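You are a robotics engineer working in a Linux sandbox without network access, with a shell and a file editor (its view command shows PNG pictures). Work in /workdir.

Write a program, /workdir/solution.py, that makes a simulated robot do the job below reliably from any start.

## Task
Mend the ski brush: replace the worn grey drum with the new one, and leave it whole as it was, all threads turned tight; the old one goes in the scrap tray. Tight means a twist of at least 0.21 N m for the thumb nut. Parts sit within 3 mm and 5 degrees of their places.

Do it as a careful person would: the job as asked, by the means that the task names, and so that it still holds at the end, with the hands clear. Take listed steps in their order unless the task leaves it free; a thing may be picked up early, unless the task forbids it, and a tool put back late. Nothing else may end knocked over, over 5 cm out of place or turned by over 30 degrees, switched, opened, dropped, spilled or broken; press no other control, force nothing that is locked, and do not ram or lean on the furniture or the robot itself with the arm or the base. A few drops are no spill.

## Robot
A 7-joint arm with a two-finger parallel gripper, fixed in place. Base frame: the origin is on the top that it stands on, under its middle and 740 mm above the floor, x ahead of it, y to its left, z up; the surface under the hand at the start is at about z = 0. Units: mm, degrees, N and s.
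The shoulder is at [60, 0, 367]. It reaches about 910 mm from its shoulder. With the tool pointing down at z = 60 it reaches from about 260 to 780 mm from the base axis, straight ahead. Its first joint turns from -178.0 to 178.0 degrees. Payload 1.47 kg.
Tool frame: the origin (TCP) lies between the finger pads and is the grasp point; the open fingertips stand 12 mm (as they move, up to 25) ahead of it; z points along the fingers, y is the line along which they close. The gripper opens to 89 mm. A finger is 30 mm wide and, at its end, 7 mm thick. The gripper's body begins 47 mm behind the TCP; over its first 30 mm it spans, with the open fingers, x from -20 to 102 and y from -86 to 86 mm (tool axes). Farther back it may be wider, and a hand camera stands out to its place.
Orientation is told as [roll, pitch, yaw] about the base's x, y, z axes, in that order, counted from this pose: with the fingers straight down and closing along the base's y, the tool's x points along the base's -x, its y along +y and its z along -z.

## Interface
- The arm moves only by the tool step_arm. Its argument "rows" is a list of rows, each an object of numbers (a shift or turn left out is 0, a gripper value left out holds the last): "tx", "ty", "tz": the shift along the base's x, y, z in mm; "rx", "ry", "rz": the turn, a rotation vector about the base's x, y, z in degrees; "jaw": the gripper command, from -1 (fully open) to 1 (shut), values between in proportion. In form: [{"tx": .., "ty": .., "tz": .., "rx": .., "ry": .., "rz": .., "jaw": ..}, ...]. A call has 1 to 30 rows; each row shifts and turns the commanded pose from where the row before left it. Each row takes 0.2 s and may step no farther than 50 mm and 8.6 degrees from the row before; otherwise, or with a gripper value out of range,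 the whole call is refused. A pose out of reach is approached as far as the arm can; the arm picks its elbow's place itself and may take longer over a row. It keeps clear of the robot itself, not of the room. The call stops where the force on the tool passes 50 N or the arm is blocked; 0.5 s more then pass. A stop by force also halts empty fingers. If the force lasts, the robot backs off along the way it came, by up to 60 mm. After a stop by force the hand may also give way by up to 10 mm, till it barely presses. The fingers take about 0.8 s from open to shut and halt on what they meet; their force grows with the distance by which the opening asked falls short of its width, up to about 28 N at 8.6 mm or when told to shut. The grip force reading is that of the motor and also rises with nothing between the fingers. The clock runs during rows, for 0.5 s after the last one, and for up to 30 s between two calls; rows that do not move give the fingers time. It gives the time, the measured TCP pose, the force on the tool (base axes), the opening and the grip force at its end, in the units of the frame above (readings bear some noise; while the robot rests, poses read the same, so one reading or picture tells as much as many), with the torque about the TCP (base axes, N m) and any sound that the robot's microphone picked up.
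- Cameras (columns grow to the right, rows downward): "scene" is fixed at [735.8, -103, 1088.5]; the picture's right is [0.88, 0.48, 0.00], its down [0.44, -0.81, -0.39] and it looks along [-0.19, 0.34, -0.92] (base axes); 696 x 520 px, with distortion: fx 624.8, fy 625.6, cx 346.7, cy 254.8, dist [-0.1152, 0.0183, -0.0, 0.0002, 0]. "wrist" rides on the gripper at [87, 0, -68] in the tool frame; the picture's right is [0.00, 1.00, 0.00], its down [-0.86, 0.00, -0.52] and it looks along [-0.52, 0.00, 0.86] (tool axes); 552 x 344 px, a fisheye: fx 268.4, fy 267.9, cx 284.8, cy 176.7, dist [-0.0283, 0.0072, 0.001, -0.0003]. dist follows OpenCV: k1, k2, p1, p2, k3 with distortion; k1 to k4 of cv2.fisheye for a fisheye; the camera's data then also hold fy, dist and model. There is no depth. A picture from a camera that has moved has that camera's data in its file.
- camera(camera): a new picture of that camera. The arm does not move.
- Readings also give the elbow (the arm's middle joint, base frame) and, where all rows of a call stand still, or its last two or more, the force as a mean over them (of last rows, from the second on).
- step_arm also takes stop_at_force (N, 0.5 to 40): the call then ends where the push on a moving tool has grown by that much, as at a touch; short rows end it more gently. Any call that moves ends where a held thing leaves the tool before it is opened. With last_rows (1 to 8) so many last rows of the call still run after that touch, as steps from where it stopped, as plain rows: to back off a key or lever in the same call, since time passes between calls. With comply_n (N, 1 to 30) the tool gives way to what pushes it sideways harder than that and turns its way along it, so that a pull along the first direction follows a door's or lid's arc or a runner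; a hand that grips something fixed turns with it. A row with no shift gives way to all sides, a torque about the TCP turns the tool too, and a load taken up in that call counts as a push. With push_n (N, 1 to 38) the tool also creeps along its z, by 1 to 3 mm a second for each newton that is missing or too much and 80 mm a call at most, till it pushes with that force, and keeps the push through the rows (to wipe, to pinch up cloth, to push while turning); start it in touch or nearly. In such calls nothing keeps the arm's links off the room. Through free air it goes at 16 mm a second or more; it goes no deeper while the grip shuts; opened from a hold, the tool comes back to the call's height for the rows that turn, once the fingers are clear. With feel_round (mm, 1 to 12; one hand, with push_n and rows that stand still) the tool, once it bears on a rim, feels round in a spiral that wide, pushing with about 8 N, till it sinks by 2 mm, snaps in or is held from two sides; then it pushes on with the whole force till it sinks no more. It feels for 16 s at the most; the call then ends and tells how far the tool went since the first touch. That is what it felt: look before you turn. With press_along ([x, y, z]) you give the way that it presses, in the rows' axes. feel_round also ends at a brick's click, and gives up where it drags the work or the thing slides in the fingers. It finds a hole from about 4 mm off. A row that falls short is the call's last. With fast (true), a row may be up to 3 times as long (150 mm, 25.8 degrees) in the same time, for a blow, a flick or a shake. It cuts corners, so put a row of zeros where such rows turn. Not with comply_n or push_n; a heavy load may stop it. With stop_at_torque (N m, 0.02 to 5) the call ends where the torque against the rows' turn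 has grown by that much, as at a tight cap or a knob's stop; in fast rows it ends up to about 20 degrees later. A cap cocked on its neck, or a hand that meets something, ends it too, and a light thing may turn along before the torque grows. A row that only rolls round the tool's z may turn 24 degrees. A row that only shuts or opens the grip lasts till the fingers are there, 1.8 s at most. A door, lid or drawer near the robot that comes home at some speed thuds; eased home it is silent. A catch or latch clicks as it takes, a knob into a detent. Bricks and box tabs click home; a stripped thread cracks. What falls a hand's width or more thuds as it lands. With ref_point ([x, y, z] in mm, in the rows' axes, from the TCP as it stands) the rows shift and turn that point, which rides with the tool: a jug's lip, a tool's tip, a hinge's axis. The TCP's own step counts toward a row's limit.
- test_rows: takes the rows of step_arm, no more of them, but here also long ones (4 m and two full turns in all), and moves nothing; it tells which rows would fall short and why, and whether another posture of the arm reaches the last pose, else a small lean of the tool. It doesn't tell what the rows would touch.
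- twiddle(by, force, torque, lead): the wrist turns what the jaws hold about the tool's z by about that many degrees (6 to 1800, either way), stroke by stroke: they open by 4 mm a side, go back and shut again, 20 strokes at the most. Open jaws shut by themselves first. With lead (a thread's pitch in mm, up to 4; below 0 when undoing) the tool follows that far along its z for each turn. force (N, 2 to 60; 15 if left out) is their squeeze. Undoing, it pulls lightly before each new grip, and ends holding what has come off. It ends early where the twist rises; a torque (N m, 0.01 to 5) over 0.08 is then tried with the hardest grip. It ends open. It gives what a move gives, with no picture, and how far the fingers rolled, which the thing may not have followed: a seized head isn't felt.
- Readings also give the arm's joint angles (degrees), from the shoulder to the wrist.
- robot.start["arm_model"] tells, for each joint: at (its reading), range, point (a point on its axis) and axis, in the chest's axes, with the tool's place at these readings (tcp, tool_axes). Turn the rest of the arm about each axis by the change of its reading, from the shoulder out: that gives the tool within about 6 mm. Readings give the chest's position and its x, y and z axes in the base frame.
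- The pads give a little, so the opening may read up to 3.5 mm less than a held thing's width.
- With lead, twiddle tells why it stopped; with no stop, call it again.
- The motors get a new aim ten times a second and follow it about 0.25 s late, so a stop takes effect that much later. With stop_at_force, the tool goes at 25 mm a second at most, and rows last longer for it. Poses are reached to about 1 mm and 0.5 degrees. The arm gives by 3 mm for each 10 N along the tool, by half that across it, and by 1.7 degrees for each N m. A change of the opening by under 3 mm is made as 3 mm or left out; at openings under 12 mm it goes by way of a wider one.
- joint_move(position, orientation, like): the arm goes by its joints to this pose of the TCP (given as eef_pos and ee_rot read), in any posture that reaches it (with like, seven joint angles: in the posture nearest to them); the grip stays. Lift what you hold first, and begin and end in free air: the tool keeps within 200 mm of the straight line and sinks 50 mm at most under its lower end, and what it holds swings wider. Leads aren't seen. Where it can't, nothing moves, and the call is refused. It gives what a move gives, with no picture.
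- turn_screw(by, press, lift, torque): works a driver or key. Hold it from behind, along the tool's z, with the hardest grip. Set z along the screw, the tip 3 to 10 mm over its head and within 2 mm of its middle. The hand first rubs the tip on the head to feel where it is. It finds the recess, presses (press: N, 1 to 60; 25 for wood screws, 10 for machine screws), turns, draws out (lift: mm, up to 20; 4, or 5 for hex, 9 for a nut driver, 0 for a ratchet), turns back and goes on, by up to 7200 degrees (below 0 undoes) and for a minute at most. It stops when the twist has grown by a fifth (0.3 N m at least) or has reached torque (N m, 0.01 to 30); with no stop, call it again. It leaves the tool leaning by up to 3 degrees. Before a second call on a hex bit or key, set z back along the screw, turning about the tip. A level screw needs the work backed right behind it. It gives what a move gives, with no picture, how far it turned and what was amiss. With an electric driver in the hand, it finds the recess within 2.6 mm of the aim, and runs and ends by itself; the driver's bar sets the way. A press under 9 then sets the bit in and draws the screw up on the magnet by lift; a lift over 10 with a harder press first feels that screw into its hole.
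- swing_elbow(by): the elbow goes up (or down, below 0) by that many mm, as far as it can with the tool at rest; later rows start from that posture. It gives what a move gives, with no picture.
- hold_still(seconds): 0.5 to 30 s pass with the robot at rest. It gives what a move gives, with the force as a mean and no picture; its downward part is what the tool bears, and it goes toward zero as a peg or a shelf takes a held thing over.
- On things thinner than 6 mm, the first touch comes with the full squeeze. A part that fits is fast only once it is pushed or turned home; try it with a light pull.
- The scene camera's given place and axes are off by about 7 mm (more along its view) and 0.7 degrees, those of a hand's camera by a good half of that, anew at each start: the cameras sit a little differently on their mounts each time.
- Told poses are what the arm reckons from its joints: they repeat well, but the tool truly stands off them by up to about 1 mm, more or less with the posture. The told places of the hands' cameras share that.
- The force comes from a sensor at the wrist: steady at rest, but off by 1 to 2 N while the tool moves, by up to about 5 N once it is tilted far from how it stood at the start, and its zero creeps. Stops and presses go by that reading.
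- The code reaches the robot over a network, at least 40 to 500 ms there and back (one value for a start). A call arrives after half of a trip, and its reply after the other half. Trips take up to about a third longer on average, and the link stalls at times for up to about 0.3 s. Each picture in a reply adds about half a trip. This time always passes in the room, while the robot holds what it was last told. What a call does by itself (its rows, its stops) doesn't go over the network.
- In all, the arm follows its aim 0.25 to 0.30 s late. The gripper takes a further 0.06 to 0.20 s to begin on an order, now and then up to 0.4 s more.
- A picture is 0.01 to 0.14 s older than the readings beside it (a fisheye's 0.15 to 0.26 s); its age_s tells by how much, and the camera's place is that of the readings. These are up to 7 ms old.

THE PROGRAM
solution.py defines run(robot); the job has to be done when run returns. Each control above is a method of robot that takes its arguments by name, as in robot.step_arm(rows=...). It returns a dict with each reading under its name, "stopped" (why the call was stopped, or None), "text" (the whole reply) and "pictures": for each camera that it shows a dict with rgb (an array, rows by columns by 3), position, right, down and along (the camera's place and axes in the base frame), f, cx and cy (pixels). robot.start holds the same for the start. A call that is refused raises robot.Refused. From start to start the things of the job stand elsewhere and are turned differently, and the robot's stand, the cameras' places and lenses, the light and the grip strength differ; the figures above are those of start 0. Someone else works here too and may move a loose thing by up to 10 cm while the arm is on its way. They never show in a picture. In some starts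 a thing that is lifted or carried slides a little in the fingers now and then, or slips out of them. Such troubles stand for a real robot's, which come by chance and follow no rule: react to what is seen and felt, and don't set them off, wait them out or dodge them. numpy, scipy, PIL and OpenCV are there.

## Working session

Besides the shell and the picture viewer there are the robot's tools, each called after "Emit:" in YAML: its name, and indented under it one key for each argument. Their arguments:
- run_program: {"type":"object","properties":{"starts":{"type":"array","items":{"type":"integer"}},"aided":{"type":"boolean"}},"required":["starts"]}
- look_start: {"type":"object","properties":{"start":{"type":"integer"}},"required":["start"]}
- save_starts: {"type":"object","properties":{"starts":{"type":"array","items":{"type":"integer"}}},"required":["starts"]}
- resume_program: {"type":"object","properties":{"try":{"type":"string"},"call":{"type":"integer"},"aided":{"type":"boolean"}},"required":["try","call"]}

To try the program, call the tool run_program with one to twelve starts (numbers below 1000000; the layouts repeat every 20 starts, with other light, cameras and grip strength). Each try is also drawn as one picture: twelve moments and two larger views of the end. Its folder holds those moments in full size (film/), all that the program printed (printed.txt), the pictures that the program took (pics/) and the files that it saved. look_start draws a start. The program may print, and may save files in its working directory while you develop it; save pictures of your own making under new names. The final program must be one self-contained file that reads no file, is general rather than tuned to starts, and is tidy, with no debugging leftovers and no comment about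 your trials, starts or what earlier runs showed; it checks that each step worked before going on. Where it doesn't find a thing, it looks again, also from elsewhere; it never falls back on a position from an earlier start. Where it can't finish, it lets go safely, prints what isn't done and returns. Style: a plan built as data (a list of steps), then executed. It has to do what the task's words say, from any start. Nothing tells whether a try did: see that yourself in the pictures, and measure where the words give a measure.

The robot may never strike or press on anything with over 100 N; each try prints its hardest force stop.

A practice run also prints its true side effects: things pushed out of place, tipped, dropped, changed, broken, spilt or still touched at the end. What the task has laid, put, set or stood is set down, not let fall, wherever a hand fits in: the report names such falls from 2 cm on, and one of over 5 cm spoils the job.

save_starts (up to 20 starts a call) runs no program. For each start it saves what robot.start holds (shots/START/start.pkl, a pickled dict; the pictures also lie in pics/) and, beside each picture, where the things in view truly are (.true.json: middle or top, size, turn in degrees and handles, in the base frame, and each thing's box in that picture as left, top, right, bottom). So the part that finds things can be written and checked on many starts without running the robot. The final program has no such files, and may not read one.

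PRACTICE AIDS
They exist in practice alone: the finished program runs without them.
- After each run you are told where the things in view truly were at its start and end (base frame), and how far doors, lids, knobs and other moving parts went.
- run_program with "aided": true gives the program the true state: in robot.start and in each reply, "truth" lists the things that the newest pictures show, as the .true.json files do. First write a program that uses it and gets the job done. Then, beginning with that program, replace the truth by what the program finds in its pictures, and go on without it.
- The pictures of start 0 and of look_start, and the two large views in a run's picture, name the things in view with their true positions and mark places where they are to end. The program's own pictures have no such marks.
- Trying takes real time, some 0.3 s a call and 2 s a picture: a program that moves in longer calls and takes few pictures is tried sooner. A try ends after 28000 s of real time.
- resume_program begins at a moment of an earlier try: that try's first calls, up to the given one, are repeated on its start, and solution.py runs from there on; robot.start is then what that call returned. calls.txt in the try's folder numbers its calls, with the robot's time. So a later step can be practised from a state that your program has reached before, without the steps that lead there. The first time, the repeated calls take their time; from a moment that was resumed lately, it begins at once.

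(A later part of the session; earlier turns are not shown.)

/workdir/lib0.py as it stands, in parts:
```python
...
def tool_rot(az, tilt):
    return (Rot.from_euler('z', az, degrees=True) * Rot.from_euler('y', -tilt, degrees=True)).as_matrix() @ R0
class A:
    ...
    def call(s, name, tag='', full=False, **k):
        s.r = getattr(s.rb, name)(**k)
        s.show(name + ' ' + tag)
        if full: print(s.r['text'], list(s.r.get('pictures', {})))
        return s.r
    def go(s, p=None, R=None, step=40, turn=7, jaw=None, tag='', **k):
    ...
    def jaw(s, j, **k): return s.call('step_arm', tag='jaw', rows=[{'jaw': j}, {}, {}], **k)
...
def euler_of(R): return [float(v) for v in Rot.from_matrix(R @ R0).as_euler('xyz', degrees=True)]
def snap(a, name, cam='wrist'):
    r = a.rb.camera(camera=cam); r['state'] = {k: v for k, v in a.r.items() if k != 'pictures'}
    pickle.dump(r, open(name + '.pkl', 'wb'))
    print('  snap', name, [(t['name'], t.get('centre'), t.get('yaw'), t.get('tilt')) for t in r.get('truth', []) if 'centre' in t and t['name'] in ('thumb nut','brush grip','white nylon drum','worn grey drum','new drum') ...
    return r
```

Emit:
run_program:
  starts: [2]
  aided: true

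```text
start 2: the program ran to its end; ended at 117 s after 15 calls; force stops 0; side effects: none; picture: runs/003_start2/film.png
truly, at the start (base frame, mm): new drum middle [606.0, 101.0, 21.0], turned -95.0 degrees; white nylon drum middle [480.0, 270.0, 103.0], turned 0.0 degrees; brush grip middle [480.0, 270.0, 150.0], turned 0.0 degrees; thumb nut middle [480.0, 270.0, 185.0], turned 0.0 degrees; worn grey drum middle [480.0, 270.0, 61.0], turned 0.0 degrees; roto scrap top [250.0, 310.0, 4.0], turned 0.0 degrees
truly, at the end (base frame, mm): new drum middle [606.0, 101.0, 21.0], turned -95.0 degrees; white nylon drum middle [480.0, 270.0, 103.0], turned 0.0 degrees; brush grip middle [480.0, 270.0, 150.0], turned 0.0 degrees; thumb nut middle [480.0, 270.0, 189.0], turned 2.0 degrees; worn grey drum middle [480.0, 270.0, 61.0], turned 0.0 degrees; roto scrap top [250.0, 310.0, 4.0], turned 0.0 degrees; scrap tray middle [250.0, 310.0, 13.0], turned 0.0 degrees; leaflet middle [599.0, 544.0, 133.0], turned -12.0 degrees
[480.5, 269.5, 201.1] [-0.2, 0.2, -72.1] F [0.0, -0.1, 0.0] M [0.01, 0.01, 0.0] op 45.9 0.1 J [-1.8, 18.6, 36.0, 119.5, -14.7, 46.4, -64.8] stop None
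time_s: 38.4
eef_pos: [480.5, 269.5, 201.1]
ee_rot: [-0.2, 0.2, -72.1]
wrist_force: [0.0, -0.1, 0.0]
mean force: [0.09, -0.11, -0.12]
moment: [0.01, 0.01, 0.0]
opening: 45.9
finger_force: 0.1
joint angles: [-1.8, 18.6, 36.0, 119.5, -14.7, 46.4, -64.8]
elbow: [195.0, 26.9, 631.0]
chest position: [-0.0, -0.1, 366.9]
chest axes: [[1.0, 0.0, 0.0], [0.0, 1.0, 0.0], [0.0, 0.0, 1.0]]
fingers rolled: -360.0
strokes: 3 []
  snap a4_0 [('new drum', [606.0, 101.0, 21.0], -95.0, 0), ('white nylon drum', [480.0, 270.0, 103.0], 0.0, 0), ('brush grip', [480.0, 270.0, 150.0], 0.0, 0), ('thumb nut', [480.0, 270.0, 186.0], 1.0, 0), ('worn grey drum', [480.0, 270.0, 61.0], 0.0, 0)]
twiddle  t 78.3 [480.4, 269.8, 203.1] [-0.3, -0.1, -71.7] F [0.0, 0.3, 0.0] M [-0.04, 0.02, -0.01] op 45.9 0.0 J [0.3, 18.1, 33.9, 119.3, -13.7, 46.7, -65.8] stop None
time_s: 78.3
eef_pos: [480.4, 269.8, 203.1]
ee_rot: [-0.3, -0.1, -71.7]
wrist_force: [0.0, 0.3, 0.0]
mean force: [0.01, 0.28, -0.04]
moment: [-0.04, 0.02, -0.01]
opening: 45.9
finger_force: 0.0
joint angles: [0.3, 18.1, 33.9, 119.3, -13.7, 46.7, -65.8]
elbow: [192.0, 30.1, 632.0]
chest position: [-0.0, -0.1, 366.9]
chest axes: [[1.0, 0.0, 0.0], [0.0, 1.0, 0.0], [0.0, 0.0, 1.0]]
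fingers rolled: -360.0
strokes: 4 []
  snap a4_1 [('new drum', [606.0, 101.0, 21.0], -95.0, 0), ('white nylon drum', [480.0, 270.0, 103.0], 0.0, 0), ('brush grip', [480.0, 270.0, 150.0], 0.0, 0), ('thumb nut', [480.0, 270.0, 187.0], 2.0, 0), ('worn grey drum', [480.0, 270.0, 61.0], 0.0, 0)]
twiddle  t 117.2 [480.8, 269.7, 204.5] [-0.8, -0.4, -72.1] F [0.0, 0.1, 0.2] M [-0.03, 0.0, 0.0] op 45.9 0.0 J [1.0, 18.2, 33.4, 118.6, -13.7, 47.8, -65.4] stop None
time_s: 117.2
eef_pos: [480.8, 269.7, 204.5]
ee_rot: [-0.8, -0.4, -72.1]
wrist_force: [0.0, 0.1, 0.2]
mean force: [-0.06, 0.17, 0.23]
moment: [-0.03, 0.0, 0.0]
opening: 45.9
finger_force: 0.0
joint angles: [1.0, 18.2, 33.4, 118.6, -13.7, 47.8, -65.4]
elbow: [193.0, 31.0, 631.9]
chest position: [-0.0, -0.1, 366.9]
chest axes: [[1.0, 0.0, 0.0], [0.0, 1.0, 0.0], [0.0, 0.0, 1.0]]
fingers rolled: -360.0
strokes: 4 []
  snap a4_2 [('new drum', [606.0, 101.0, 21.0], -95.0, 0), ('white nylon drum', [480.0, 270.0, 103.0], 0.0, 0), ('brush grip', [480.0, 270.0, 150.0], 0.0, 0), ('thumb nut', [480.0, 270.0, 189.0], 2.0, 0), ('worn grey drum', [480.0, 270.0, 61.0], 0.0, 0)]
```

```bash
cd /workdir && grep -v -e '^chest' -e '^elbow' -e '^joint angles' -e '^eef_pos' -e '^ee_rot' -e '^moment' -e '^wrist_force' -e '^time_s' -e '^opening' -e '^finger_f' $(ls -d runs/* | tail -1)/printed.txt | cut -c1-260
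```

```text
joint_move  t 5.5 [480.0, 270.3, 330.0] [-0.1, 0.1, 107.5] F [0.3, 0.1, 0.2] M [-0.02, 0.04, -0.01] op 88.7 0.1 J [34.1, 5.5, -1.4, 109.9, 0.1, 64.5, 105.2] stop None
  snap a0 [('new drum', [606.0, 101.0, 21.0], -95.0, 0), ('white nylon drum', [480.0, 270.0, 103.0], 0.0, 0), ('brush grip', [480.0, 270.0, 150.0], 0.0, 0), ('thumb nut', [480.0, 270.0, 185.0], 0.0, 0), ('worn grey drum', [480.0, 270.0, 61.0], 0.0, 0)]
step_arm  t 6.8 [479.7, 269.8, 240.3] [0.0, 0.1, 108.0] F [0.2, 0.1, 0.4] M [-0.02, 0.02, 0.01] op 88.7 0.1 J [33.8, 11.3, -1.1, 118.0, 0.2, 50.7, 104.6] stop None
  snap a1 [('new drum', [606.0, 101.0, 21.0], -95.0, 0), ('white nylon drum', [480.0, 270.0, 103.0], 0.0, 0), ('brush grip', [480.0, 270.0, 150.0], 0.0, 0), ('thumb nut', [480.0, 270.0, 185.0], 0.0, 0), ('worn grey drum', [480.0, 270.0, 61.0], 0.0, 0)]
step_arm  t 8.5 [480.2, 269.6, 199.5] [0.2, -0.4, 107.5] F [-0.1, -0.1, 0.0] M [0.01, -0.01, 0.0] op 44.5 0.1 J [33.5, 15.3, -1.0, 120.1, 0.9, 44.7, 104.3] stop None
  snap a2 [('new drum', [606.0, 101.0, 21.0], -95.0, 0), ('white nylon drum', [480.0, 270.0, 103.0], 0.0, 0), ('brush grip', [480.0, 270.0, 150.0], 0.0, 0), ('thumb nut', [480.0, 270.0, 185.0], 0.0, 0), ('worn grey drum', [480.0, 270.0, 61.0], 0.0, 0)]
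step_arm jaw t 10.2 [480.4, 269.6, 199.6] [0.1, -0.4, 107.5] F [-1.1, -0.1, 1.5] M [-0.2, -0.11, 0.01] op 31.3 27.8 J [33.5, 15.3, -1.0, 120.1, 1.0, 44.6, 104.3] stop None
  snap a3 [('new drum', [606.0, 101.0, 21.0], -95.0, 0), ('white nylon drum', [480.0, 270.0, 103.0], 0.0, 0), ('brush grip', [480.0, 270.0, 150.0], 0.0, 0), ('thumb nut', [480.0, 270.0, 185.0], 0.0, 0), ('worn grey drum', [480.0, 270.0, 61.0], 0.0, 0)]
step_arm jaw t 11.7 [480.4, 269.6, 199.6] [0.1, -0.4, 107.6] F [-0.2, 0.1, -0.1] M [-0.03, -0.03, 0.0] op 44.9 0.1 J [33.5, 15.3, -1.0, 120.1, 1.0, 44.6, 104.3] stop None
twiddle  t 38.4 [480.5, 269.5, 201.1] [-0.2, 0.2, -72.1] F [0.0, -0.1, 0.0] M [0.01, 0.01, 0.0] op 45.9 0.1 J [-1.8, 18.6, 36.0, 119.5, -14.7, 46.4, -64.8] stop None
mean force: [0.09, -0.11, -0.12]
fingers rolled: -360.0
strokes: 3 []
  snap a4_0 [('new drum', [606.0, 101.0, 21.0], -95.0, 0), ('white nylon drum', [480.0, 270.0, 103.0], 0.0, 0), ('brush grip', [480.0, 270.0, 150.0], 0.0, 0), ('thumb nut', [480.0, 270.0, 186.0], 1.0, 0), ('worn grey drum', [480.0, 270.0, 61.0], 0.0, 0)]
twiddle  t 78.3 [480.4, 269.8, 203.1] [-0.3, -0.1, -71.7] F [0.0, 0.3, 0.0] M [-0.04, 0.02, -0.01] op 45.9 0.0 J [0.3, 18.1, 33.9, 119.3, -13.7, 46.7, -65.8] stop None
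mean force: [0.01, 0.28, -0.04]
fingers rolled: -360.0
strokes: 4 []
  snap a4_1 [('new drum', [606.0, 101.0, 21.0], -95.0, 0), ('white nylon drum', [480.0, 270.0, 103.0], 0.0, 0), ('brush grip', [480.0, 270.0, 150.0], 0.0, 0), ('thumb nut', [480.0, 270.0, 187.0], 2.0, 0), ('worn grey drum', [480.0, 270.0, 61.0], 0.0, 0)]
twiddle  t 117.2 [480.8, 269.7, 204.5] [-0.8, -0.4, -72.1] F [0.0, 0.1, 0.2] M [-0.03, 0.0, 0.0] op 45.9 0.0 J [1.0, 18.2, 33.4, 118.6, -13.7, 47.8, -65.4] stop None
mean force: [-0.06, 0.17, 0.23]
fingers rolled: -360.0
strokes: 4 []
  snap a4_2 [('new drum', [606.0, 101.0, 21.0], -95.0, 0), ('white nylon drum', [480.0, 270.0, 103.0], 0.0, 0), ('brush grip', [480.0, 270.0, 150.0], 0.0, 0), ('thumb nut', [480.0, 270.0, 189.0], 2.0, 0), ('worn grey drum', [480.0, 270.0, 61.0], 0.0, 0)]
```

```bash
cd /workdir && cat runs/003_start2/calls.txt | tail -3 && cat lib0.py > solution.py; cat >> solution.py <<'EOF'
def run(robot):
    a = A(robot)
    for i in range(4):
        r = a.call('twiddle', by=-1440, lead=-1.25, force=25, torque=1.0); print(r['text'].split('chest axes')[1][50:], [k for k in r]); snap(a, 'a5_%d' % i)
        if r['opening'] < 34: break
    p = a.p
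    a.go(p + [0, 0, 5], step=2); snap(a, 'a6')
    a.go(p + [0, 0, 30], step=10); snap(a, 'a7')
EOF
```

```text
13 78.4 s camera
14 117.2 s twiddle
15 117.3 s camera
```

Emit:
resume_program:
  try: "runs/003_start2"
  call: 14
  aided: true

```text
start 2: the program ran to its end; ended at 222 s after 8 calls; force stops 0; side effects: roto nut is still touched; picture: runs/004_start2/film.png
truly, at the start (base frame, mm): new drum middle [606.0, 101.0, 21.0], turned -95.0 degrees; white nylon drum middle [480.0, 270.0, 103.0], turned 0.0 degrees; brush grip middle [480.0, 270.0, 150.0], turned 0.0 degrees; thumb nut middle [480.0, 270.0, 185.0], turned 0.0 degrees; worn grey drum middle [480.0, 270.0, 61.0], turned 0.0 degrees; roto scrap top [250.0, 310.0, 4.0], turned 0.0 degrees
truly, at the end (base frame, mm): new drum middle [606.0, 101.0, 21.0], turned -95.0 degrees; white nylon drum middle [480.0, 270.0, 103.0], turned 0.0 degrees; brush grip middle [480.0, 270.0, 150.0], turned 0.0 degrees; thumb nut middle [480.0, 270.0, 228.0], turned 123.0 degrees; worn grey drum middle [480.0, 270.0, 61.0], turned 0.0 degrees; roto scrap top [250.0, 310.0, 4.0], turned 0.0 degrees; leaflet middle [599.0, 544.0, 133.0], turned -12.0 degrees; scrap tray middle [250.0, 310.0, 13.0], turned 0.0 degrees
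twiddle  t 187.2 [480.8, 269.8, 207.2] [-0.6, 0.8, 47.9] F [-0.3, 0.3, 0.3] M [-0.04, -0.03, -0.01] op 46.9 0.1 J [-19.2, 25.5, 56.0, 117.8, -28.1, 51.5, -175.2] stop None
0]]
fingers rolled: -840.0
strokes: 6 ['stopped', 'text', 'time_s', 'eef_pos', 'ee_rot', 'wrist_force', 'mean force', 'moment', 'opening', 'finger_force', 'joint angles', 'elbow', 'chest position', 'chest axes', 'fingers rolled', 'strokes', 'truth', 'pictures']
  snap a5_0 [('new drum', [606.0, 101.0, 21.0], -95.0, 0), ('white nylon drum', [480.0, 270.0, 103.0], 0.0, 0), ('brush grip', [480.0, 270.0, 150.0], 0.0, 0), ('thumb nut', [480.0, 270.0, 192.0], 123.0, 0), ('worn grey drum', [480.0, 270.0, 61.0], 0.0, 0)]
twiddle  t 219.3 [480.9, 269.7, 213.0] [-0.4, 0.3, 48.1] F [-0.3, 0.2, 0.3] M [-0.03, -0.03, -0.01] op 30.9 27.7 J [-20.8, 25.2, 57.7, 117.9, -27.9, 51.7, -175.6] stop it has come off its thread and is still held
0]]
fingers rolled: -360.0
strokes: 3
stopped: it has come off its thread and is still held ['stopped', 'text', 'time_s', 'eef_pos', 'ee_rot', 'wrist_force', 'moment', 'opening', 'finger_force', 'joint angles', 'elbow', 'chest position', 'chest axes', 'fingers rolled', 'strokes', 'truth', 'pictures']
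  snap a5_1 [('new drum', [606.0, 101.0, 21.0], -95.0, 0), ('white nylon drum', [480.0, 270.0, 103.0], 0.0, 0), ('brush grip', [480.0, 270.0, 150.0], 0.0, 0), ('thumb nut', [481.0, 270.0, 198.0], 123.0, 2), ('worn grey drum', [480.0, 270.0, 61.0], 0.0, 0)]
step_arm  t 220.7 [480.5, 269.7, 218.3] [-0.4, 0.4, 48.1] F [0.1, 0.0, 0.4] M [-0.01, 0.03, -0.01] op 30.9 28.2 J [-22.5, 25.4, 59.8, 117.6, -28.4, 52.8, -175.2] stop None
  snap a6 [('new drum', [606.0, 101.0, 21.0], -95.0, 0), ('white nylon drum', [480.0, 270.0, 103.0], 0.0, 0), ('brush grip', [480.0, 270.0, 150.0], 0.0, 0), ('thumb nut', [480.0, 271.0, 203.0], 123.0, 2), ('worn grey drum', [480.0, 270.0, 61.0], 0.0, 0)]
step_arm  t 222.0 [480.8, 268.4, 242.7] [-0.4, 0.4, 48.1] F [-0.1, 0.3, 0.2] M [-0.05, -0.01, 0.01] op 30.9 27.3 J [-27.6, 25.2, 66.0, 116.2, -28.3, 56.7, -175.3] stop None
  snap a7 [('new drum', [606.0, 101.0, 21.0], -95.0, 0), ('white nylon drum', [480.0, 270.0, 103.0], 0.0, 0), ('brush grip', [480.0, 270.0, 150.0], 0.0, 0), ('thumb nut', [480.0, 270.0, 228.0], 123.0, 2), ('worn grey drum', [480.0, 270.0, 61.0], 0.0, 0)]
```

```bash
cd /workdir && cat > mont.py <<'EOF'
import sys, pickle, numpy as np, cv2
from PIL import Image
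# usage: mont.py out cols scale files...
out, cols, sc = sys.argv[1], int(sys.argv[2]), float(sys.argv[3])
ims = []
for f in sys.argv[4:]:
    im = list(pickle.load(open(f, 'rb'))['pictures'].values())[0]['rgb'] if f.endswith('pkl') else np.array(Image.open(f).convert('RGB'))
    im = cv2.resize(im, None, fx=sc, fy=sc, interpolation=cv2.INTER_CUBIC if sc > 1 else cv2.INTER_AREA)
    cv2.putText(im, f.split('/')[-1][:-4], (3, 14), 0, 0.5, (0, 255, 255), 1)
    ims.append(im)
h = max(i.shape[0] for i in ims); w = max(i.shape[1] for i in ims)
M = np.zeros((h * ((len(ims) + cols - 1) // cols), w * cols, 3), np.uint8)
for k, i in enumerate(ims): M[k // cols * h:k // cols * h + i.shape[0], k % cols * w:k % cols * w + i.shape[1]] = i
Image.fromarray(M).save(out)
EOF
python3 mont.py v/z.png 3 1 runs/003_start2/a{0,1,2,3}.pkl runs/004_start2/a{6,7}.pkl
```

```text
(no output)
```

View /workdir/v/z.png

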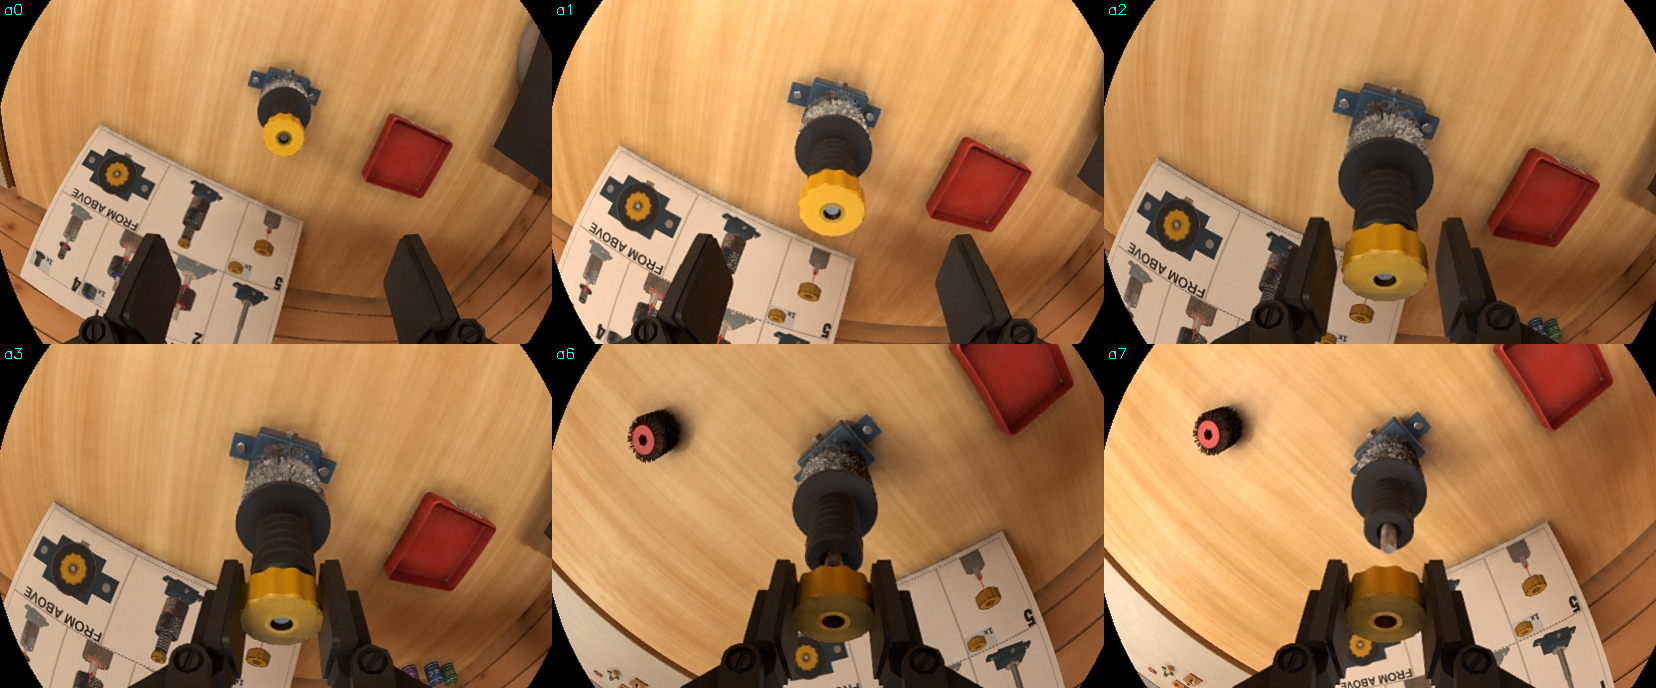

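```bash
cd /workdir && cat runs/004_start2/calls.txt | tail -3 && cat lib0.py > solution.py; cat >> solution.py <<'EOF'
def run(robot):
    a = A(robot)
    B = np.array([480., 270, 0]); rad = np.degrees(np.arctan2(B[1], B[0] - 60)); az = rad + 75
    Z = np.array([0, 0, 1.])
    R = tool_rot(az, 0); T = tool_rot(az, 43)
    N = np.array([330., 120, 0]); G = np.array([400., 40, 0]); W = np.array([520., -30, 0])
    a.call('joint_move', position=list(N + 300 * Z), orientation=euler_of(R), like=[20, 0, 0, 130, 0, 60, 100])
    a.go(N + 40 * Z, R); a.go(N + 15 * Z, R, step=3, stop_at_force=5, tag='nut down'); a.jaw(-0.2); snap(a, 'b0')
    a.go(N + 100 * Z, R, jaw=-1); snap(a, 'b1')
    a.go(N + 260 * Z, R); a.go(B + 260 * Z, R); snap(a, 'b2')
    a.go(B + 168 * Z, R, jaw=-0.2); a.jaw(1, tag='grip') if 0 else a.jaw(1); snap(a, 'b3')
    for h in (175, 200, 260): a.go(B + h * Z, R, step=6)
    snap(a, 'b4')
    a.go(G + 260 * Z, R); a.go(G + 60 * Z, R); a.go(G + 35 * Z, R, step=3, stop_at_force=5, tag='grip down'); a.jaw(-0.2); snap(a, 'b5')
    a.go(G + 140 * Z, R, jaw=-1); snap(a, 'b6')
    a.go(G + 280 * Z, R); a.go(B + 280 * Z, R); snap(a, 'b7')
    a.go(B + 260 * Z, T); snap(a, 'b8')
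    a.go(B + 113 * Z, T, step=15, stop_at_force=10); snap(a, 'b9'); snap(a, 'b9s', 'scene')
    a.jaw(1); snap(a, 'b10')
    for h in (120, 150, 190, 215, 250): a.go(B + h * Z, T, step=6)
    snap(a, 'b11')
    a.go(W + 250 * Z, T); a.go(W + 50 * Z, T); a.go(W + 25 * Z, T, step=3, stop_at_force=5, tag='white down'); snap(a, 'b12'); a.jaw(-1); snap(a, 'b13')
    a.go(W + 120 * Z, T); snap(a, 'b14')
    a.go(W + 260 * Z, T); a.go(B + 260 * Z, T)
    a.go(B + 71 * Z, T, step=15, stop_at_force=10); snap(a, 'b15'); snap(a, 'b15s', 'scene')
    a.jaw(1); snap(a, 'b16')
    for h in (80, 120, 190, 215, 250): a.go(B + h * Z, T, step=6)
    snap(a, 'b17')
    S = np.array([250., 310, 0])
    a.go(S + 250 * Z, T); snap(a, 'b18'); a.go(S + 60 * Z, T); a.go(S + 28 * Z, T, step=3, stop_at_force=5, tag='old down'); a.jaw(-0.8); snap(a, 'b19'); snap(a, 'b19s', 'scene')
    a.go(S + 260 * Z, T); a.go(B + 260 * Z, T, jaw=-1)
    a.go(B + 200 * Z, T); snap(a, 'b20')
    a.go(B + 150 * Z, T); snap(a, 'b21')
    a.go(B + 260 * Z, T); a.go(B + 260 * Z + 60 * np.array([np.cos(np.radians(az)), np.sin(np.radians(az)), 0]), R); snap(a, 'b22')
EOF
```

```text
20 220.7 s camera
21 222.0 s step_arm
22 222.0 s camera
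```

Emit:
resume_program:
  try: "runs/004_start2"
  call: 21
  aided: true

```text
start 2: the program ran to its end; ended at 330 s after 77 calls; force stops 0; side effects: none; picture: runs/005_start2/film.png
truly, at the start (base frame, mm): new drum middle [606.0, 101.0, 21.0], turned -95.0 degrees; white nylon drum middle [480.0, 270.0, 103.0], turned 0.0 degrees; brush grip middle [480.0, 270.0, 150.0], turned 0.0 degrees; thumb nut middle [480.0, 270.0, 185.0], turned 0.0 degrees; worn grey drum middle [480.0, 270.0, 61.0], turned 0.0 degrees; roto scrap top [250.0, 310.0, 4.0], turned 0.0 degrees
truly, at the end (base frame, mm): new drum middle [606.0, 101.0, 21.0], turned -95.0 degrees; white nylon drum middle [520.0, -28.0, 21.0], turned 1.0 degrees; brush grip middle [520.0, -29.0, 68.0], turned 3.0 degrees; thumb nut middle [330.0, 120.0, 9.0], turned -177.0 degrees; worn grey drum middle [249.0, 310.0, 25.0], turned 1.0 degrees; roto scrap top [250.0, 310.0, 4.0], turned 0.0 degrees; leaflet middle [599.0, 544.0, 133.0], turned -12.0 degrees; scrap tray middle [250.0, 310.0, 13.0], turned 0.0 degrees
 lies on the row's line, as far along as the tool got
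step_arm jaw t 320.3 [250.0, 310.4, 35.3] [-0.3, -43.1, 108.0] F [0.1, 0.3, 0.5] M [-0.09, 0.01, 0.01] op 80.2 0.0 J [19.8, 30.6, 21.8, 145.5, 108.3, 31.0, 2.5] stop None
  snap b19 [('new drum', [606.0, 101.0, 21.0], -95.0, 0), ('white nylon drum', [520.0, -28.0, 21.0], 1.0, 0), ('brush grip', [520.0, -29.0, 68.0], 3.0, 0), ('thumb nut', [330.0, 120.0, 9.0], -177.0, 0), ('worn grey drum', [249.0, 310.0, 25.0], 1.0, 0)]
  snap b19s [('new drum', [606.0, 101.0, 21.0], -95.0, 0), ('white nylon drum', [520.0, -28.0, 21.0], 1.0, 0), ('brush grip', [520.0, -29.0, 68.0], 3.0, 0), ('thumb nut', [330.0, 120.0, 9.0], -177.0, 0), ('worn grey drum', [249.0, 310.0, 25.0], 1.0, 0)]
step_arm  t 322.4 [249.8, 309.5, 259.9] [-0.2, -42.8, 107.6] F [0.1, 0.8, 0.7] M [-0.16, 0.02, 0.03] op 80.2 0.2 J [16.4, -25.2, 23.9, 158.8, 71.1, 52.7, 61.4] stop None
step_arm  t 324.4 [480.6, 270.2, 259.8] [0.3, -43.0, 107.5] F [-0.2, 0.6, 0.8] M [-0.16, -0.03, -0.01] op 88.4 0.1 J [4.0, 12.7, 13.3, 120.3, 48.5, 59.4, 59.2] stop None
step_arm  t 325.4 [479.8, 270.1, 200.3] [0.3, -43.2, 107.5] F [0.0, 0.4, 0.6] M [-0.12, -0.01, 0.01] op 88.4 0.0 J [4.5, 19.4, 13.7, 121.6, 51.3, 53.2, 52.9] stop None
  snap b20 [('new drum', [606.0, 101.0, 21.0], -95.0, 0), ('white nylon drum', [520.0, -28.0, 21.0], 1.0, 0), ('brush grip', [520.0, -29.0, 68.0], 3.0, 0), ('thumb nut', [330.0, 120.0, 9.0], -177.0, 0), ('worn grey drum', [249.0, 310.0, 25.0], 1.0, 0)]
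step_arm  t 326.5 [479.5, 269.8, 149.3] [-0.4, -42.9, 108.1] F [0.2, 0.8, 0.6] M [-0.15, 0.02, 0.05] op 88.4 0.1 J [4.8, 26.1, 14.1, 121.4, 53.7, 47.9, 47.2] stop None
  snap b21 [('new drum', [606.0, 101.0, 21.0], -95.0, 0), ('white nylon drum', [520.0, -28.0, 21.0], 1.0, 0), ('brush grip', [520.0, -29.0, 68.0], 3.0, 0), ('thumb nut', [330.0, 120.0, 9.0], -177.0, 0), ('worn grey drum', [249.0, 310.0, 25.0], 1.0, 0)]
step_arm  t 327.8 [480.4, 269.9, 260.2] [0.1, -42.9, 107.6] F [0.1, 0.9, 0.5] M [-0.14, 0.01, 0.02] op 88.4 0.0 J [4.2, 12.5, 13.1, 120.4, 48.5, 59.3, 59.1] stop None
step_arm  t 329.8 [462.3, 326.8, 260.7] [0.2, 0.2, 107.7] F [-0.1, 0.6, 0.2] M [-0.09, 0.0, 0.0] op 88.4 0.0 J [26.8, 13.5, 13.2, 111.7, -3.9, 55.4, 114.2] stop None
  snap b22 [('new drum', [606.0, 101.0, 21.0], -95.0, 0), ('white nylon drum', [520.0, -28.0, 21.0], 1.0, 0), ('brush grip', [520.0, -29.0, 68.0], 3.0, 0), ('thumb nut', [330.0, 120.0, 9.0], -177.0, 0), ('worn grey drum', [249.0, 310.0, 25.0], 1.0, 0)]
```

```bash
cd /workdir; sed -e 's/ J \[.*\] stop/ stop/' -e "s/('new drum'[^)]*), //" -e 's/\.0,/,/g' -e "s/[']//g" -e 's/white nylon drum/W/; s/brush grip/G/; s/thumb nut/N/; s/worn grey drum/O/; s/step_arm//' $(ls -d runs/* | tail -1)/printed.txt | cut -c1-200
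```

```text
joint_move  t 228.1 [329.9, 120.2, 299.7] [0, -0.1, 107.9] F [0.3, 0.5, 0.6] M [-0.08, 0.05, 0.0] op 30.9 28.1 stop None
  t 230.1 [330.2, 119.8, 39.8] [-0.2, 0.3, 107.4] F [0, 0.5, 0.9] M [-0.07, -0.01, -0.01] op 30.9 28.0 stop None
 nut down t 232.2 [330.3, 120.3, 25.5] [0, -0.2, 108.0] F [0.1, 0.3, 0.9] M [-0.06, 0.01, 0.01] op 30.9 28.0 stop stopped in row 8: the force on the tool changed by as much as was asked; the commanded
 jaw t 233.8 [330.3, 120.3, 25.4] [0, -0.2, 108.0] F [0, 0.2, 0.9] M [-0.03, 0.01, 0.01] op 53.7 0.1 stop None
  snap b0 [(W, [480, 270, 103.0], 0, 0), (G, [480, 270, 150.0], 0, 0), (N, [330, 120, 9.0], -177, 0), (O, [480, 270, 61.0], 0, 0)]
  t 234.9 [328.7, 119.5, 99.2] [0.1, -0.1, 107.5] F [0, 0.2, 0.1] M [-0.05, 0.01, 0.0] op 88.7 0.1 stop None
  snap b1 [(W, [480, 270, 103.0], 0, 0), (G, [480, 270, 150.0], 0, 0), (N, [330, 120, 9.0], -177, 0), (O, [480, 270, 61.0], 0, 0)]
  t 236.6 [331, 120, 260.7] [0.1, 0, 108.0] F [-0.1, 0.5, 0.6] M [-0.08, -0.02, 0.0] op 88.7 0.1 stop None
  t 238.4 [480.1, 271.3, 260.6] [0, 0.1, 108.0] F [-0.1, 0.5, 1.0] M [-0.08, -0.01, 0.01] op 88.7 0.0 stop None
  snap b2 [(W, [480, 270, 103.0], 0, 0), (G, [480, 270, 150.0], 0, 0), (N, [330, 120, 9.0], -177, 0), (O, [480, 270, 61.0], 0, 0)]
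  t 239.7 [479.6, 268.6, 167.6] [0.1, 0.1, 107.5] F [-0.3, 0.4, 0.6] M [-0.07, -0.03, 0.0] op 53.7 0.0 stop None
 jaw t 241.4 [480, 268.6, 167.3] [0, 0.1, 107.5] F [1.6, 0.9, 0.9] M [-0.09, 0.05, 0.0] op 26.5 27.6 stop None
  snap b3 [(W, [480, 270, 103.0], 0, 0), (G, [479, 270, 150.0], 0, 0), (N, [330, 120, 9.0], -177, 0), (O, [480, 270, 61.0], 0, 0)]
  t 242.5 [480.5, 269.4, 175.1] [0, 0.1, 107.5] F [1, -1.7, -0.7] M [-0.13, -0.04, 0.01] op 26.5 27.6 stop None
  t 244.1 [480.1, 269.1, 199.6] [0, -0.1, 107.7] F [3, -2, -1.2] M [-0.22, -0.11, -0.01] op 26.5 27.8 stop None
  t 246.2 [479.6, 272.4, 246.2] [0, -0.2, 107.8] F [0, 0.3, 0.5] M [-0.06, 0.01, 0.0] op 0.0 23.0 stop stopped in row 9: the held thing left the tool; the commanded pose is now the measured one
  snap b4 [(W, [480, 270, 103.0], 0, 0), (G, [480, 270, 150.0], 1, 0), (N, [330, 120, 9.0], -177, 0), (O, [480, 270, 61.0], 0, 0)]
  t 248.5 [399.3, 39.5, 260.2] [0, -0.3, 107.8] F [0.1, 0.3, 0.7] M [-0.05, 0.03, 0.0] op 0.0 22.6 stop None
  t 250.3 [400.6, 40.5, 60.3] [-0.1, 0.2, 107.8] F [-0.2, 0.4, 0.5] M [-0.06, -0.02, 0.01] op 0.0 22.5 stop None
 grip down t 252.7 [399.6, 40.2, 34.6] [-0.1, 0.2, 107.8] F [-0.2, 0.4, 0.5] M [-0.07, -0.01, 0.0] op 0.0 22.4 stop None
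 jaw t 254.6 [399.5, 40.1, 34.6] [-0.2, 0.2, 107.5] F [0, 0.7, 0.6] M [-0.12, 0.02, 0.0] op 53.7 0.2 stop None
  snap b5 [(W, [480, 270, 103.0], 0, 0), (G, [480, 270, 150.0], 1, 0), (N, [330, 120, 9.0], -177, 0), (O, [480, 270, 61.0], 0, 0)]
  t 255.9 [400.3, 40, 140.7] [0.1, 0, 107.9] F [0.1, 0.6, 0.5] M [-0.09, 0.02, 0.0] op 88.7 0.0 stop None
  snap b6 [(W, [480, 270, 103.0], 0, 0), (G, [480, 270, 150.0], 1, 0), (N, [330, 120, 9.0], -177, 0), (O, [480, 270, 61.0], 0, 0)]
  t 257.4 [399.8, 39.4, 279.7] [0.2, 0, 107.9] F [0, 0.4, 0.9] M [-0.07, 0.01, 0.0] op 88.7 0.1 stop None
  t 259.4 [480, 270.1, 279.5] [0, 0, 107.6] F [-0.3, 0.5, 0.7] M [-0.08, -0.03, 0.01] op 88.7 0.1 stop None
  snap b7 [(W, [480, 270, 103.0], 0, 0), (G, [480, 270, 150.0], 1, 0), (N, [330, 120, 9.0], -177, 0), (O, [480, 270, 61.0], 0, 0)]
  t 261.5 [480.5, 270.6, 259.8] [0.2, -43.1, 107.5] F [0.1, 0.3, 0.5] M [-0.1, 0.01, 0.02] op 88.7 0.2 stop None
  snap b8 [(W, [480, 270, 103.0], 0, 0), (G, [480, 270, 150.0], 1, 0), (N, [330, 120, 9.0], -177, 0), (O, [480, 270, 61.0], 0, 0)]
  t 268.1 [479.5, 269, 111.8] [0.2, -43.1, 107.4] F [0, 0.1, 0.5] M [-0.06, 0, 0.0] op 88.7 0.0 stop None
  snap b9 [(W, [480, 270, 103.0], 0, 0), (G, [480, 270, 150.0], 1, 0), (N, [330, 120, 9.0], -177, 0), (O, [480, 270, 61.0], 0, 0)]
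  snap b9s [(W, [480, 270, 103.0], 0, 0), (G, [480, 270, 150.0], 1, 0), (N, [330, 120, 9.0], -177, 0), (O, [480, 270, 61.0], 0, 0)]
 jaw t 270.1 [480.5, 269, 112.9] [-0.4, -42.9, 107.7] F [3.4, 1.3, 0.6] M [-0.15, 0.03, 0.02] op 53.0 27.2 stop None
  snap b10 [(W, [480, 270, 103.0], 0, 0), (G, [480, 270, 150.0], 1, 0), (N, [330, 120, 9.0], -177, 0), (O, [480, 270, 61.0], 0, 0)]
  t 271.2 [480.5, 269, 118.6] [-0.2, -42.6, 107.8] F [4.4, 0.6, -1.6] M [-0.11, -0.06, 0.04] op 53.0 28.2 stop None
  t 273.0 [479.4, 269.9, 150.6] [-0.1, -43.2, 108.0] F [3.6, -0.1, -1.2] M [-0.12, -0.07, 0.0] op 53.0 27.8 stop None
  t 275.1 [479.4, 269.7, 189.3] [-0.1, -43.2, 108.0] F [2.4, -1.1, -0.6] M [-0.15, -0.05, 0.02] op 53.0 27.6 stop None
  t 276.7 [479.3, 271.1, 215.2] [0.6, -43, 107.5] F [0.5, -0.4, -0.8] M [-0.14, 0.02, 0.03] op 53.0 27.3 stop None
  t 278.5 [479.7, 270.1, 250.3] [-0.2, -43.1, 107.5] F [0.5, 0.1, -0.2] M [-0.08, 0.05, 0.04] op 53.0 28.3 stop None
  snap b11 [(W, [479, 271, 240.0], 0, 0), (G, [480, 270, 287.0], 2, 0), (N, [330, 120, 9.0], -177, 0), (O, [480, 270, 61.0], 0, 0)]
  t 280.8 [520, -29.6, 250.5] [0.3, -43, 107.6] F [0, 0.5, -0.4] M [-0.11, 0, 0.01] op 53.0 26.9 stop None
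  t 282.8 [520.1, -29.9, 49.5] [-0.3, -42.9, 108.1] F [0, 0.6, -0.5] M [-0.12, 0.01, 0.02] op 53.0 27.1 stop None
 white down t 285.2 [520.8, -30, 30.7] [-0.2, -43, 108.0] F [-0.2, 0.4, 0.9] M [-0.13, -0.01, 0.01] op 53.0 27.7 stop stopped in row 9: the force on the tool changed by as much as was asked; the comma
  snap b12 [(W, [520, -28, 21.0], 1, 0), (G, [520, -29, 68.0], 3, 0), (N, [330, 120, 9.0], -177, 0), (O, [480, 270, 61.0], 0, 0)]
 jaw t 287.1 [519.7, -30.3, 30.8] [-0.2, -43, 108.1] F [-0.1, 0.4, 0.8] M [-0.14, -0.02, 0.0] op 88.7 0.1 stop None
  snap b13 [(W, [520, -28, 21.0], 1, 0), (G, [520, -29, 68.0], 3, 0), (N, [330, 120, 9.0], -177, 0), (O, [480, 270, 61.0], 0, 0)]
  t 288.4 [519.8, -29.9, 119.9] [0, -43, 107.3] F [0.1, 0.6, 0.2] M [-0.09, 0.04, 0.02] op 88.7 0.1 stop None
  snap b14 [(W, [520, -28, 21.0], 1, 0), (G, [520, -29, 68.0], 3, 0), (N, [330, 120, 9.0], -177, 0), (O, [480, 270, 61.0], 0, 0)]
  t 290.0 [520, -29.5, 259.9] [0.4, -42.6, 107.5] F [-0.1, 0.7, 0.5] M [-0.11, 0, 0.01] op 88.7 0.1 stop None
  t 292.3 [480.4, 269.8, 259.9] [-0.1, -43.1, 108.1] F [0.2, 0.8, 0.7] M [-0.16, 0.01, 0.04] op 88.7 0.0 stop None
  t 300.4 [481, 269, 71.5] [0, -43.2, 107.6] F [0.2, -0.2, 0.5] M [-0.07, 0.02, 0.01] op 88.7 0.1 stop None
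  snap b15 [(W, [520, -28, 21.0], 1, 0), (N, [330, 120, 9.0], -177, 0), (O, [480, 270, 61.0], 0, 0)]
  snap b15s [(W, [520, -28, 21.0], 1, 0), (G, [520, -29, 68.0], 3, 0), (N, [330, 120, 9.0], -177, 0), (O, [480, 270, 61.0], 0, 0)]
 jaw t 302.4 [480.7, 269.3, 71.5] [-0.1, -43.3, 107.8] F [0, 0.8, 0.7] M [-0.15, 0, 0.03] op 53.7 28.7 stop None
  snap b16 [(W, [520, -28, 21.0], 1, 0), (G, [520, -29, 68.0], 3, 0), (N, [330, 120, 9.0], -177, 0), (O, [480, 270, 61.0], 0, 0)]
  t 303.6 [480.6, 269.5, 80.2] [-0.2, -42.9, 107.8] F [1.3, -0.8, -0.6] M [-0.07, 0.02, -0.01] op 53.7 27.4 stop None
  t 305.6 [480.3, 269.6, 119.0] [-0.2, -42.8, 107.8] F [2.8, -2.4, -1.0] M [-0.14, 0, 0.0] op 53.7 27.9 stop None
  t 308.6 [479.5, 270.2, 190.2] [0.5, -43.1, 107.2] F [0.6, 0, 0.4] M [-0.12, -0.04, -0.01] op 53.7 27.3 stop None
  t 310.2 [479.9, 271, 215.6] [0, -43.2, 108.1] F [0, 0.8, -0.1] M [-0.14, 0, 0.01] op 53.7 27.8 stop None
  t 312.0 [480.7, 269.5, 249.7] [0, -43.2, 107.5] F [0, 0.5, -0.2] M [-0.09, 0.01, 0.01] op 53.7 27.8 stop None
  snap b17 [(W, [520, -28, 21.0], 1, 0), (G, [520, -29, 68.0], 3, 0), (N, [330, 120, 9.0], -177, 0), (O, [480, 270, 239.0], 0, 0)]
  t 313.9 [249.5, 310.1, 250.2] [0.3, -42.8, 107.8] F [-0.4, 0.6, -0.2] M [-0.09, -0.03, -0.02] op 53.7 27.8 stop None
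  snap b18 [(W, [520, -28, 21.0], 1, 0), (G, [520, -29, 68.0], 3, 0), (N, [330, 120, 9.0], -177, 0), (O, [249, 310, 240.0], 1, 1)]
  t 315.8 [249.9, 310.1, 60.5] [-0.1, -42.9, 107.9] F [-0.5, 0.7, 0.1] M [-0.15, -0.05, -0.02] op 53.7 28.2 stop None
 old down t 318.5 [250, 310.4, 35.3] [-0.3, -43.1, 108.0] F [0.1, 0, 1.1] M [-0.08, 0.01, 0.02] op 53.7 27.7 stop stopped in row 11: the force on the tool changed by as much as was asked; the commande
 jaw t 320.3 [250, 310.4, 35.3] [-0.3, -43.1, 108.0] F [0.1, 0.3, 0.5] M [-0.09, 0.01, 0.01] op 80.2 0.0 stop None
  snap b19 [(W, [520, -28, 21.0], 1, 0), (G, [520, -29, 68.0], 3, 0), (N, [330, 120, 9.0], -177, 0), (O, [249, 310, 25.0], 1, 0)]
  snap b19s [(W, [520, -28, 21.0], 1, 0), (G, [520, -29, 68.0], 3, 0), (N, [330, 120, 9.0], -177, 0), (O, [249, 310, 25.0], 1, 0)]
  t 322.4 [249.8, 309.5, 259.9] [-0.2, -42.8, 107.6] F [0.1, 0.8, 0.7] M [-0.16, 0.02, 0.03] op 80.2 0.2 stop None
  t 324.4 [480.6, 270.2, 259.8] [0.3, -43, 107.5] F [-0.2, 0.6, 0.8] M [-0.16, -0.03, -0.01] op 88.4 0.1 stop None
  t 325.4 [479.8, 270.1, 200.3] [0.3, -43.2, 107.5] F [0, 0.4, 0.6] M [-0.12, -0.01, 0.01] op 88.4 0.0 stop None
  snap b20 [(W, [520, -28, 21.0], 1, 0), (G, [520, -29, 68.0], 3, 0), (N, [330, 120, 9.0], -177, 0), (O, [249, 310, 25.0], 1, 0)]
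  t 326.5 [479.5, 269.8, 149.3] [-0.4, -42.9, 108.1] F [0.2, 0.8, 0.6] M [-0.15, 0.02, 0.05] op 88.4 0.1 stop None
  snap b21 [(W, [520, -28, 21.0], 1, 0), (G, [520, -29, 68.0], 3, 0), (N, [330, 120, 9.0], -177, 0), (O, [249, 310, 25.0], 1, 0)]
  t 327.8 [480.4, 269.9, 260.2] [0.1, -42.9, 107.6] F [0.1, 0.9, 0.5] M [-0.14, 0.01, 0.02] op 88.4 0.0 stop None
  t 329.8 [462.3, 326.8, 260.7] [0.2, 0.2, 107.7] F [-0.1, 0.6, 0.2] M [-0.09, 0, 0.0] op 88.4 0.0 stop None
  snap b22 [(W, [520, -28, 21.0], 1, 0), (G, [520, -29, 68.0], 3, 0), (N, [330, 120, 9.0], -177, 0), (O, [249, 310, 25.0], 1, 0)]
```

```bash
cd /workdir && python3 mont.py v/z.png 3 1 runs/005_start2/b{1,2,3,8,10,11,14,15,17,20,21,22}.pkl; grep -h "stop stopped" runs/005_start2/printed.txt | sed 's/.*stop stopped//' | sort -u
```

```text
 in row 11: the force on the tool changed by as much as was asked; the commanded pose now lies on the row's line, as far along as the tool got
 in row 8: the force on the tool changed by as much as was asked; the commanded pose now lies on the row's line, as far along as the tool got
 in row 9: the force on the tool changed by as much as was asked; the commanded pose now lies on the row's line, as far along as the tool got
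 in row 9: the held thing left the tool; the commanded pose is now the measured one
```

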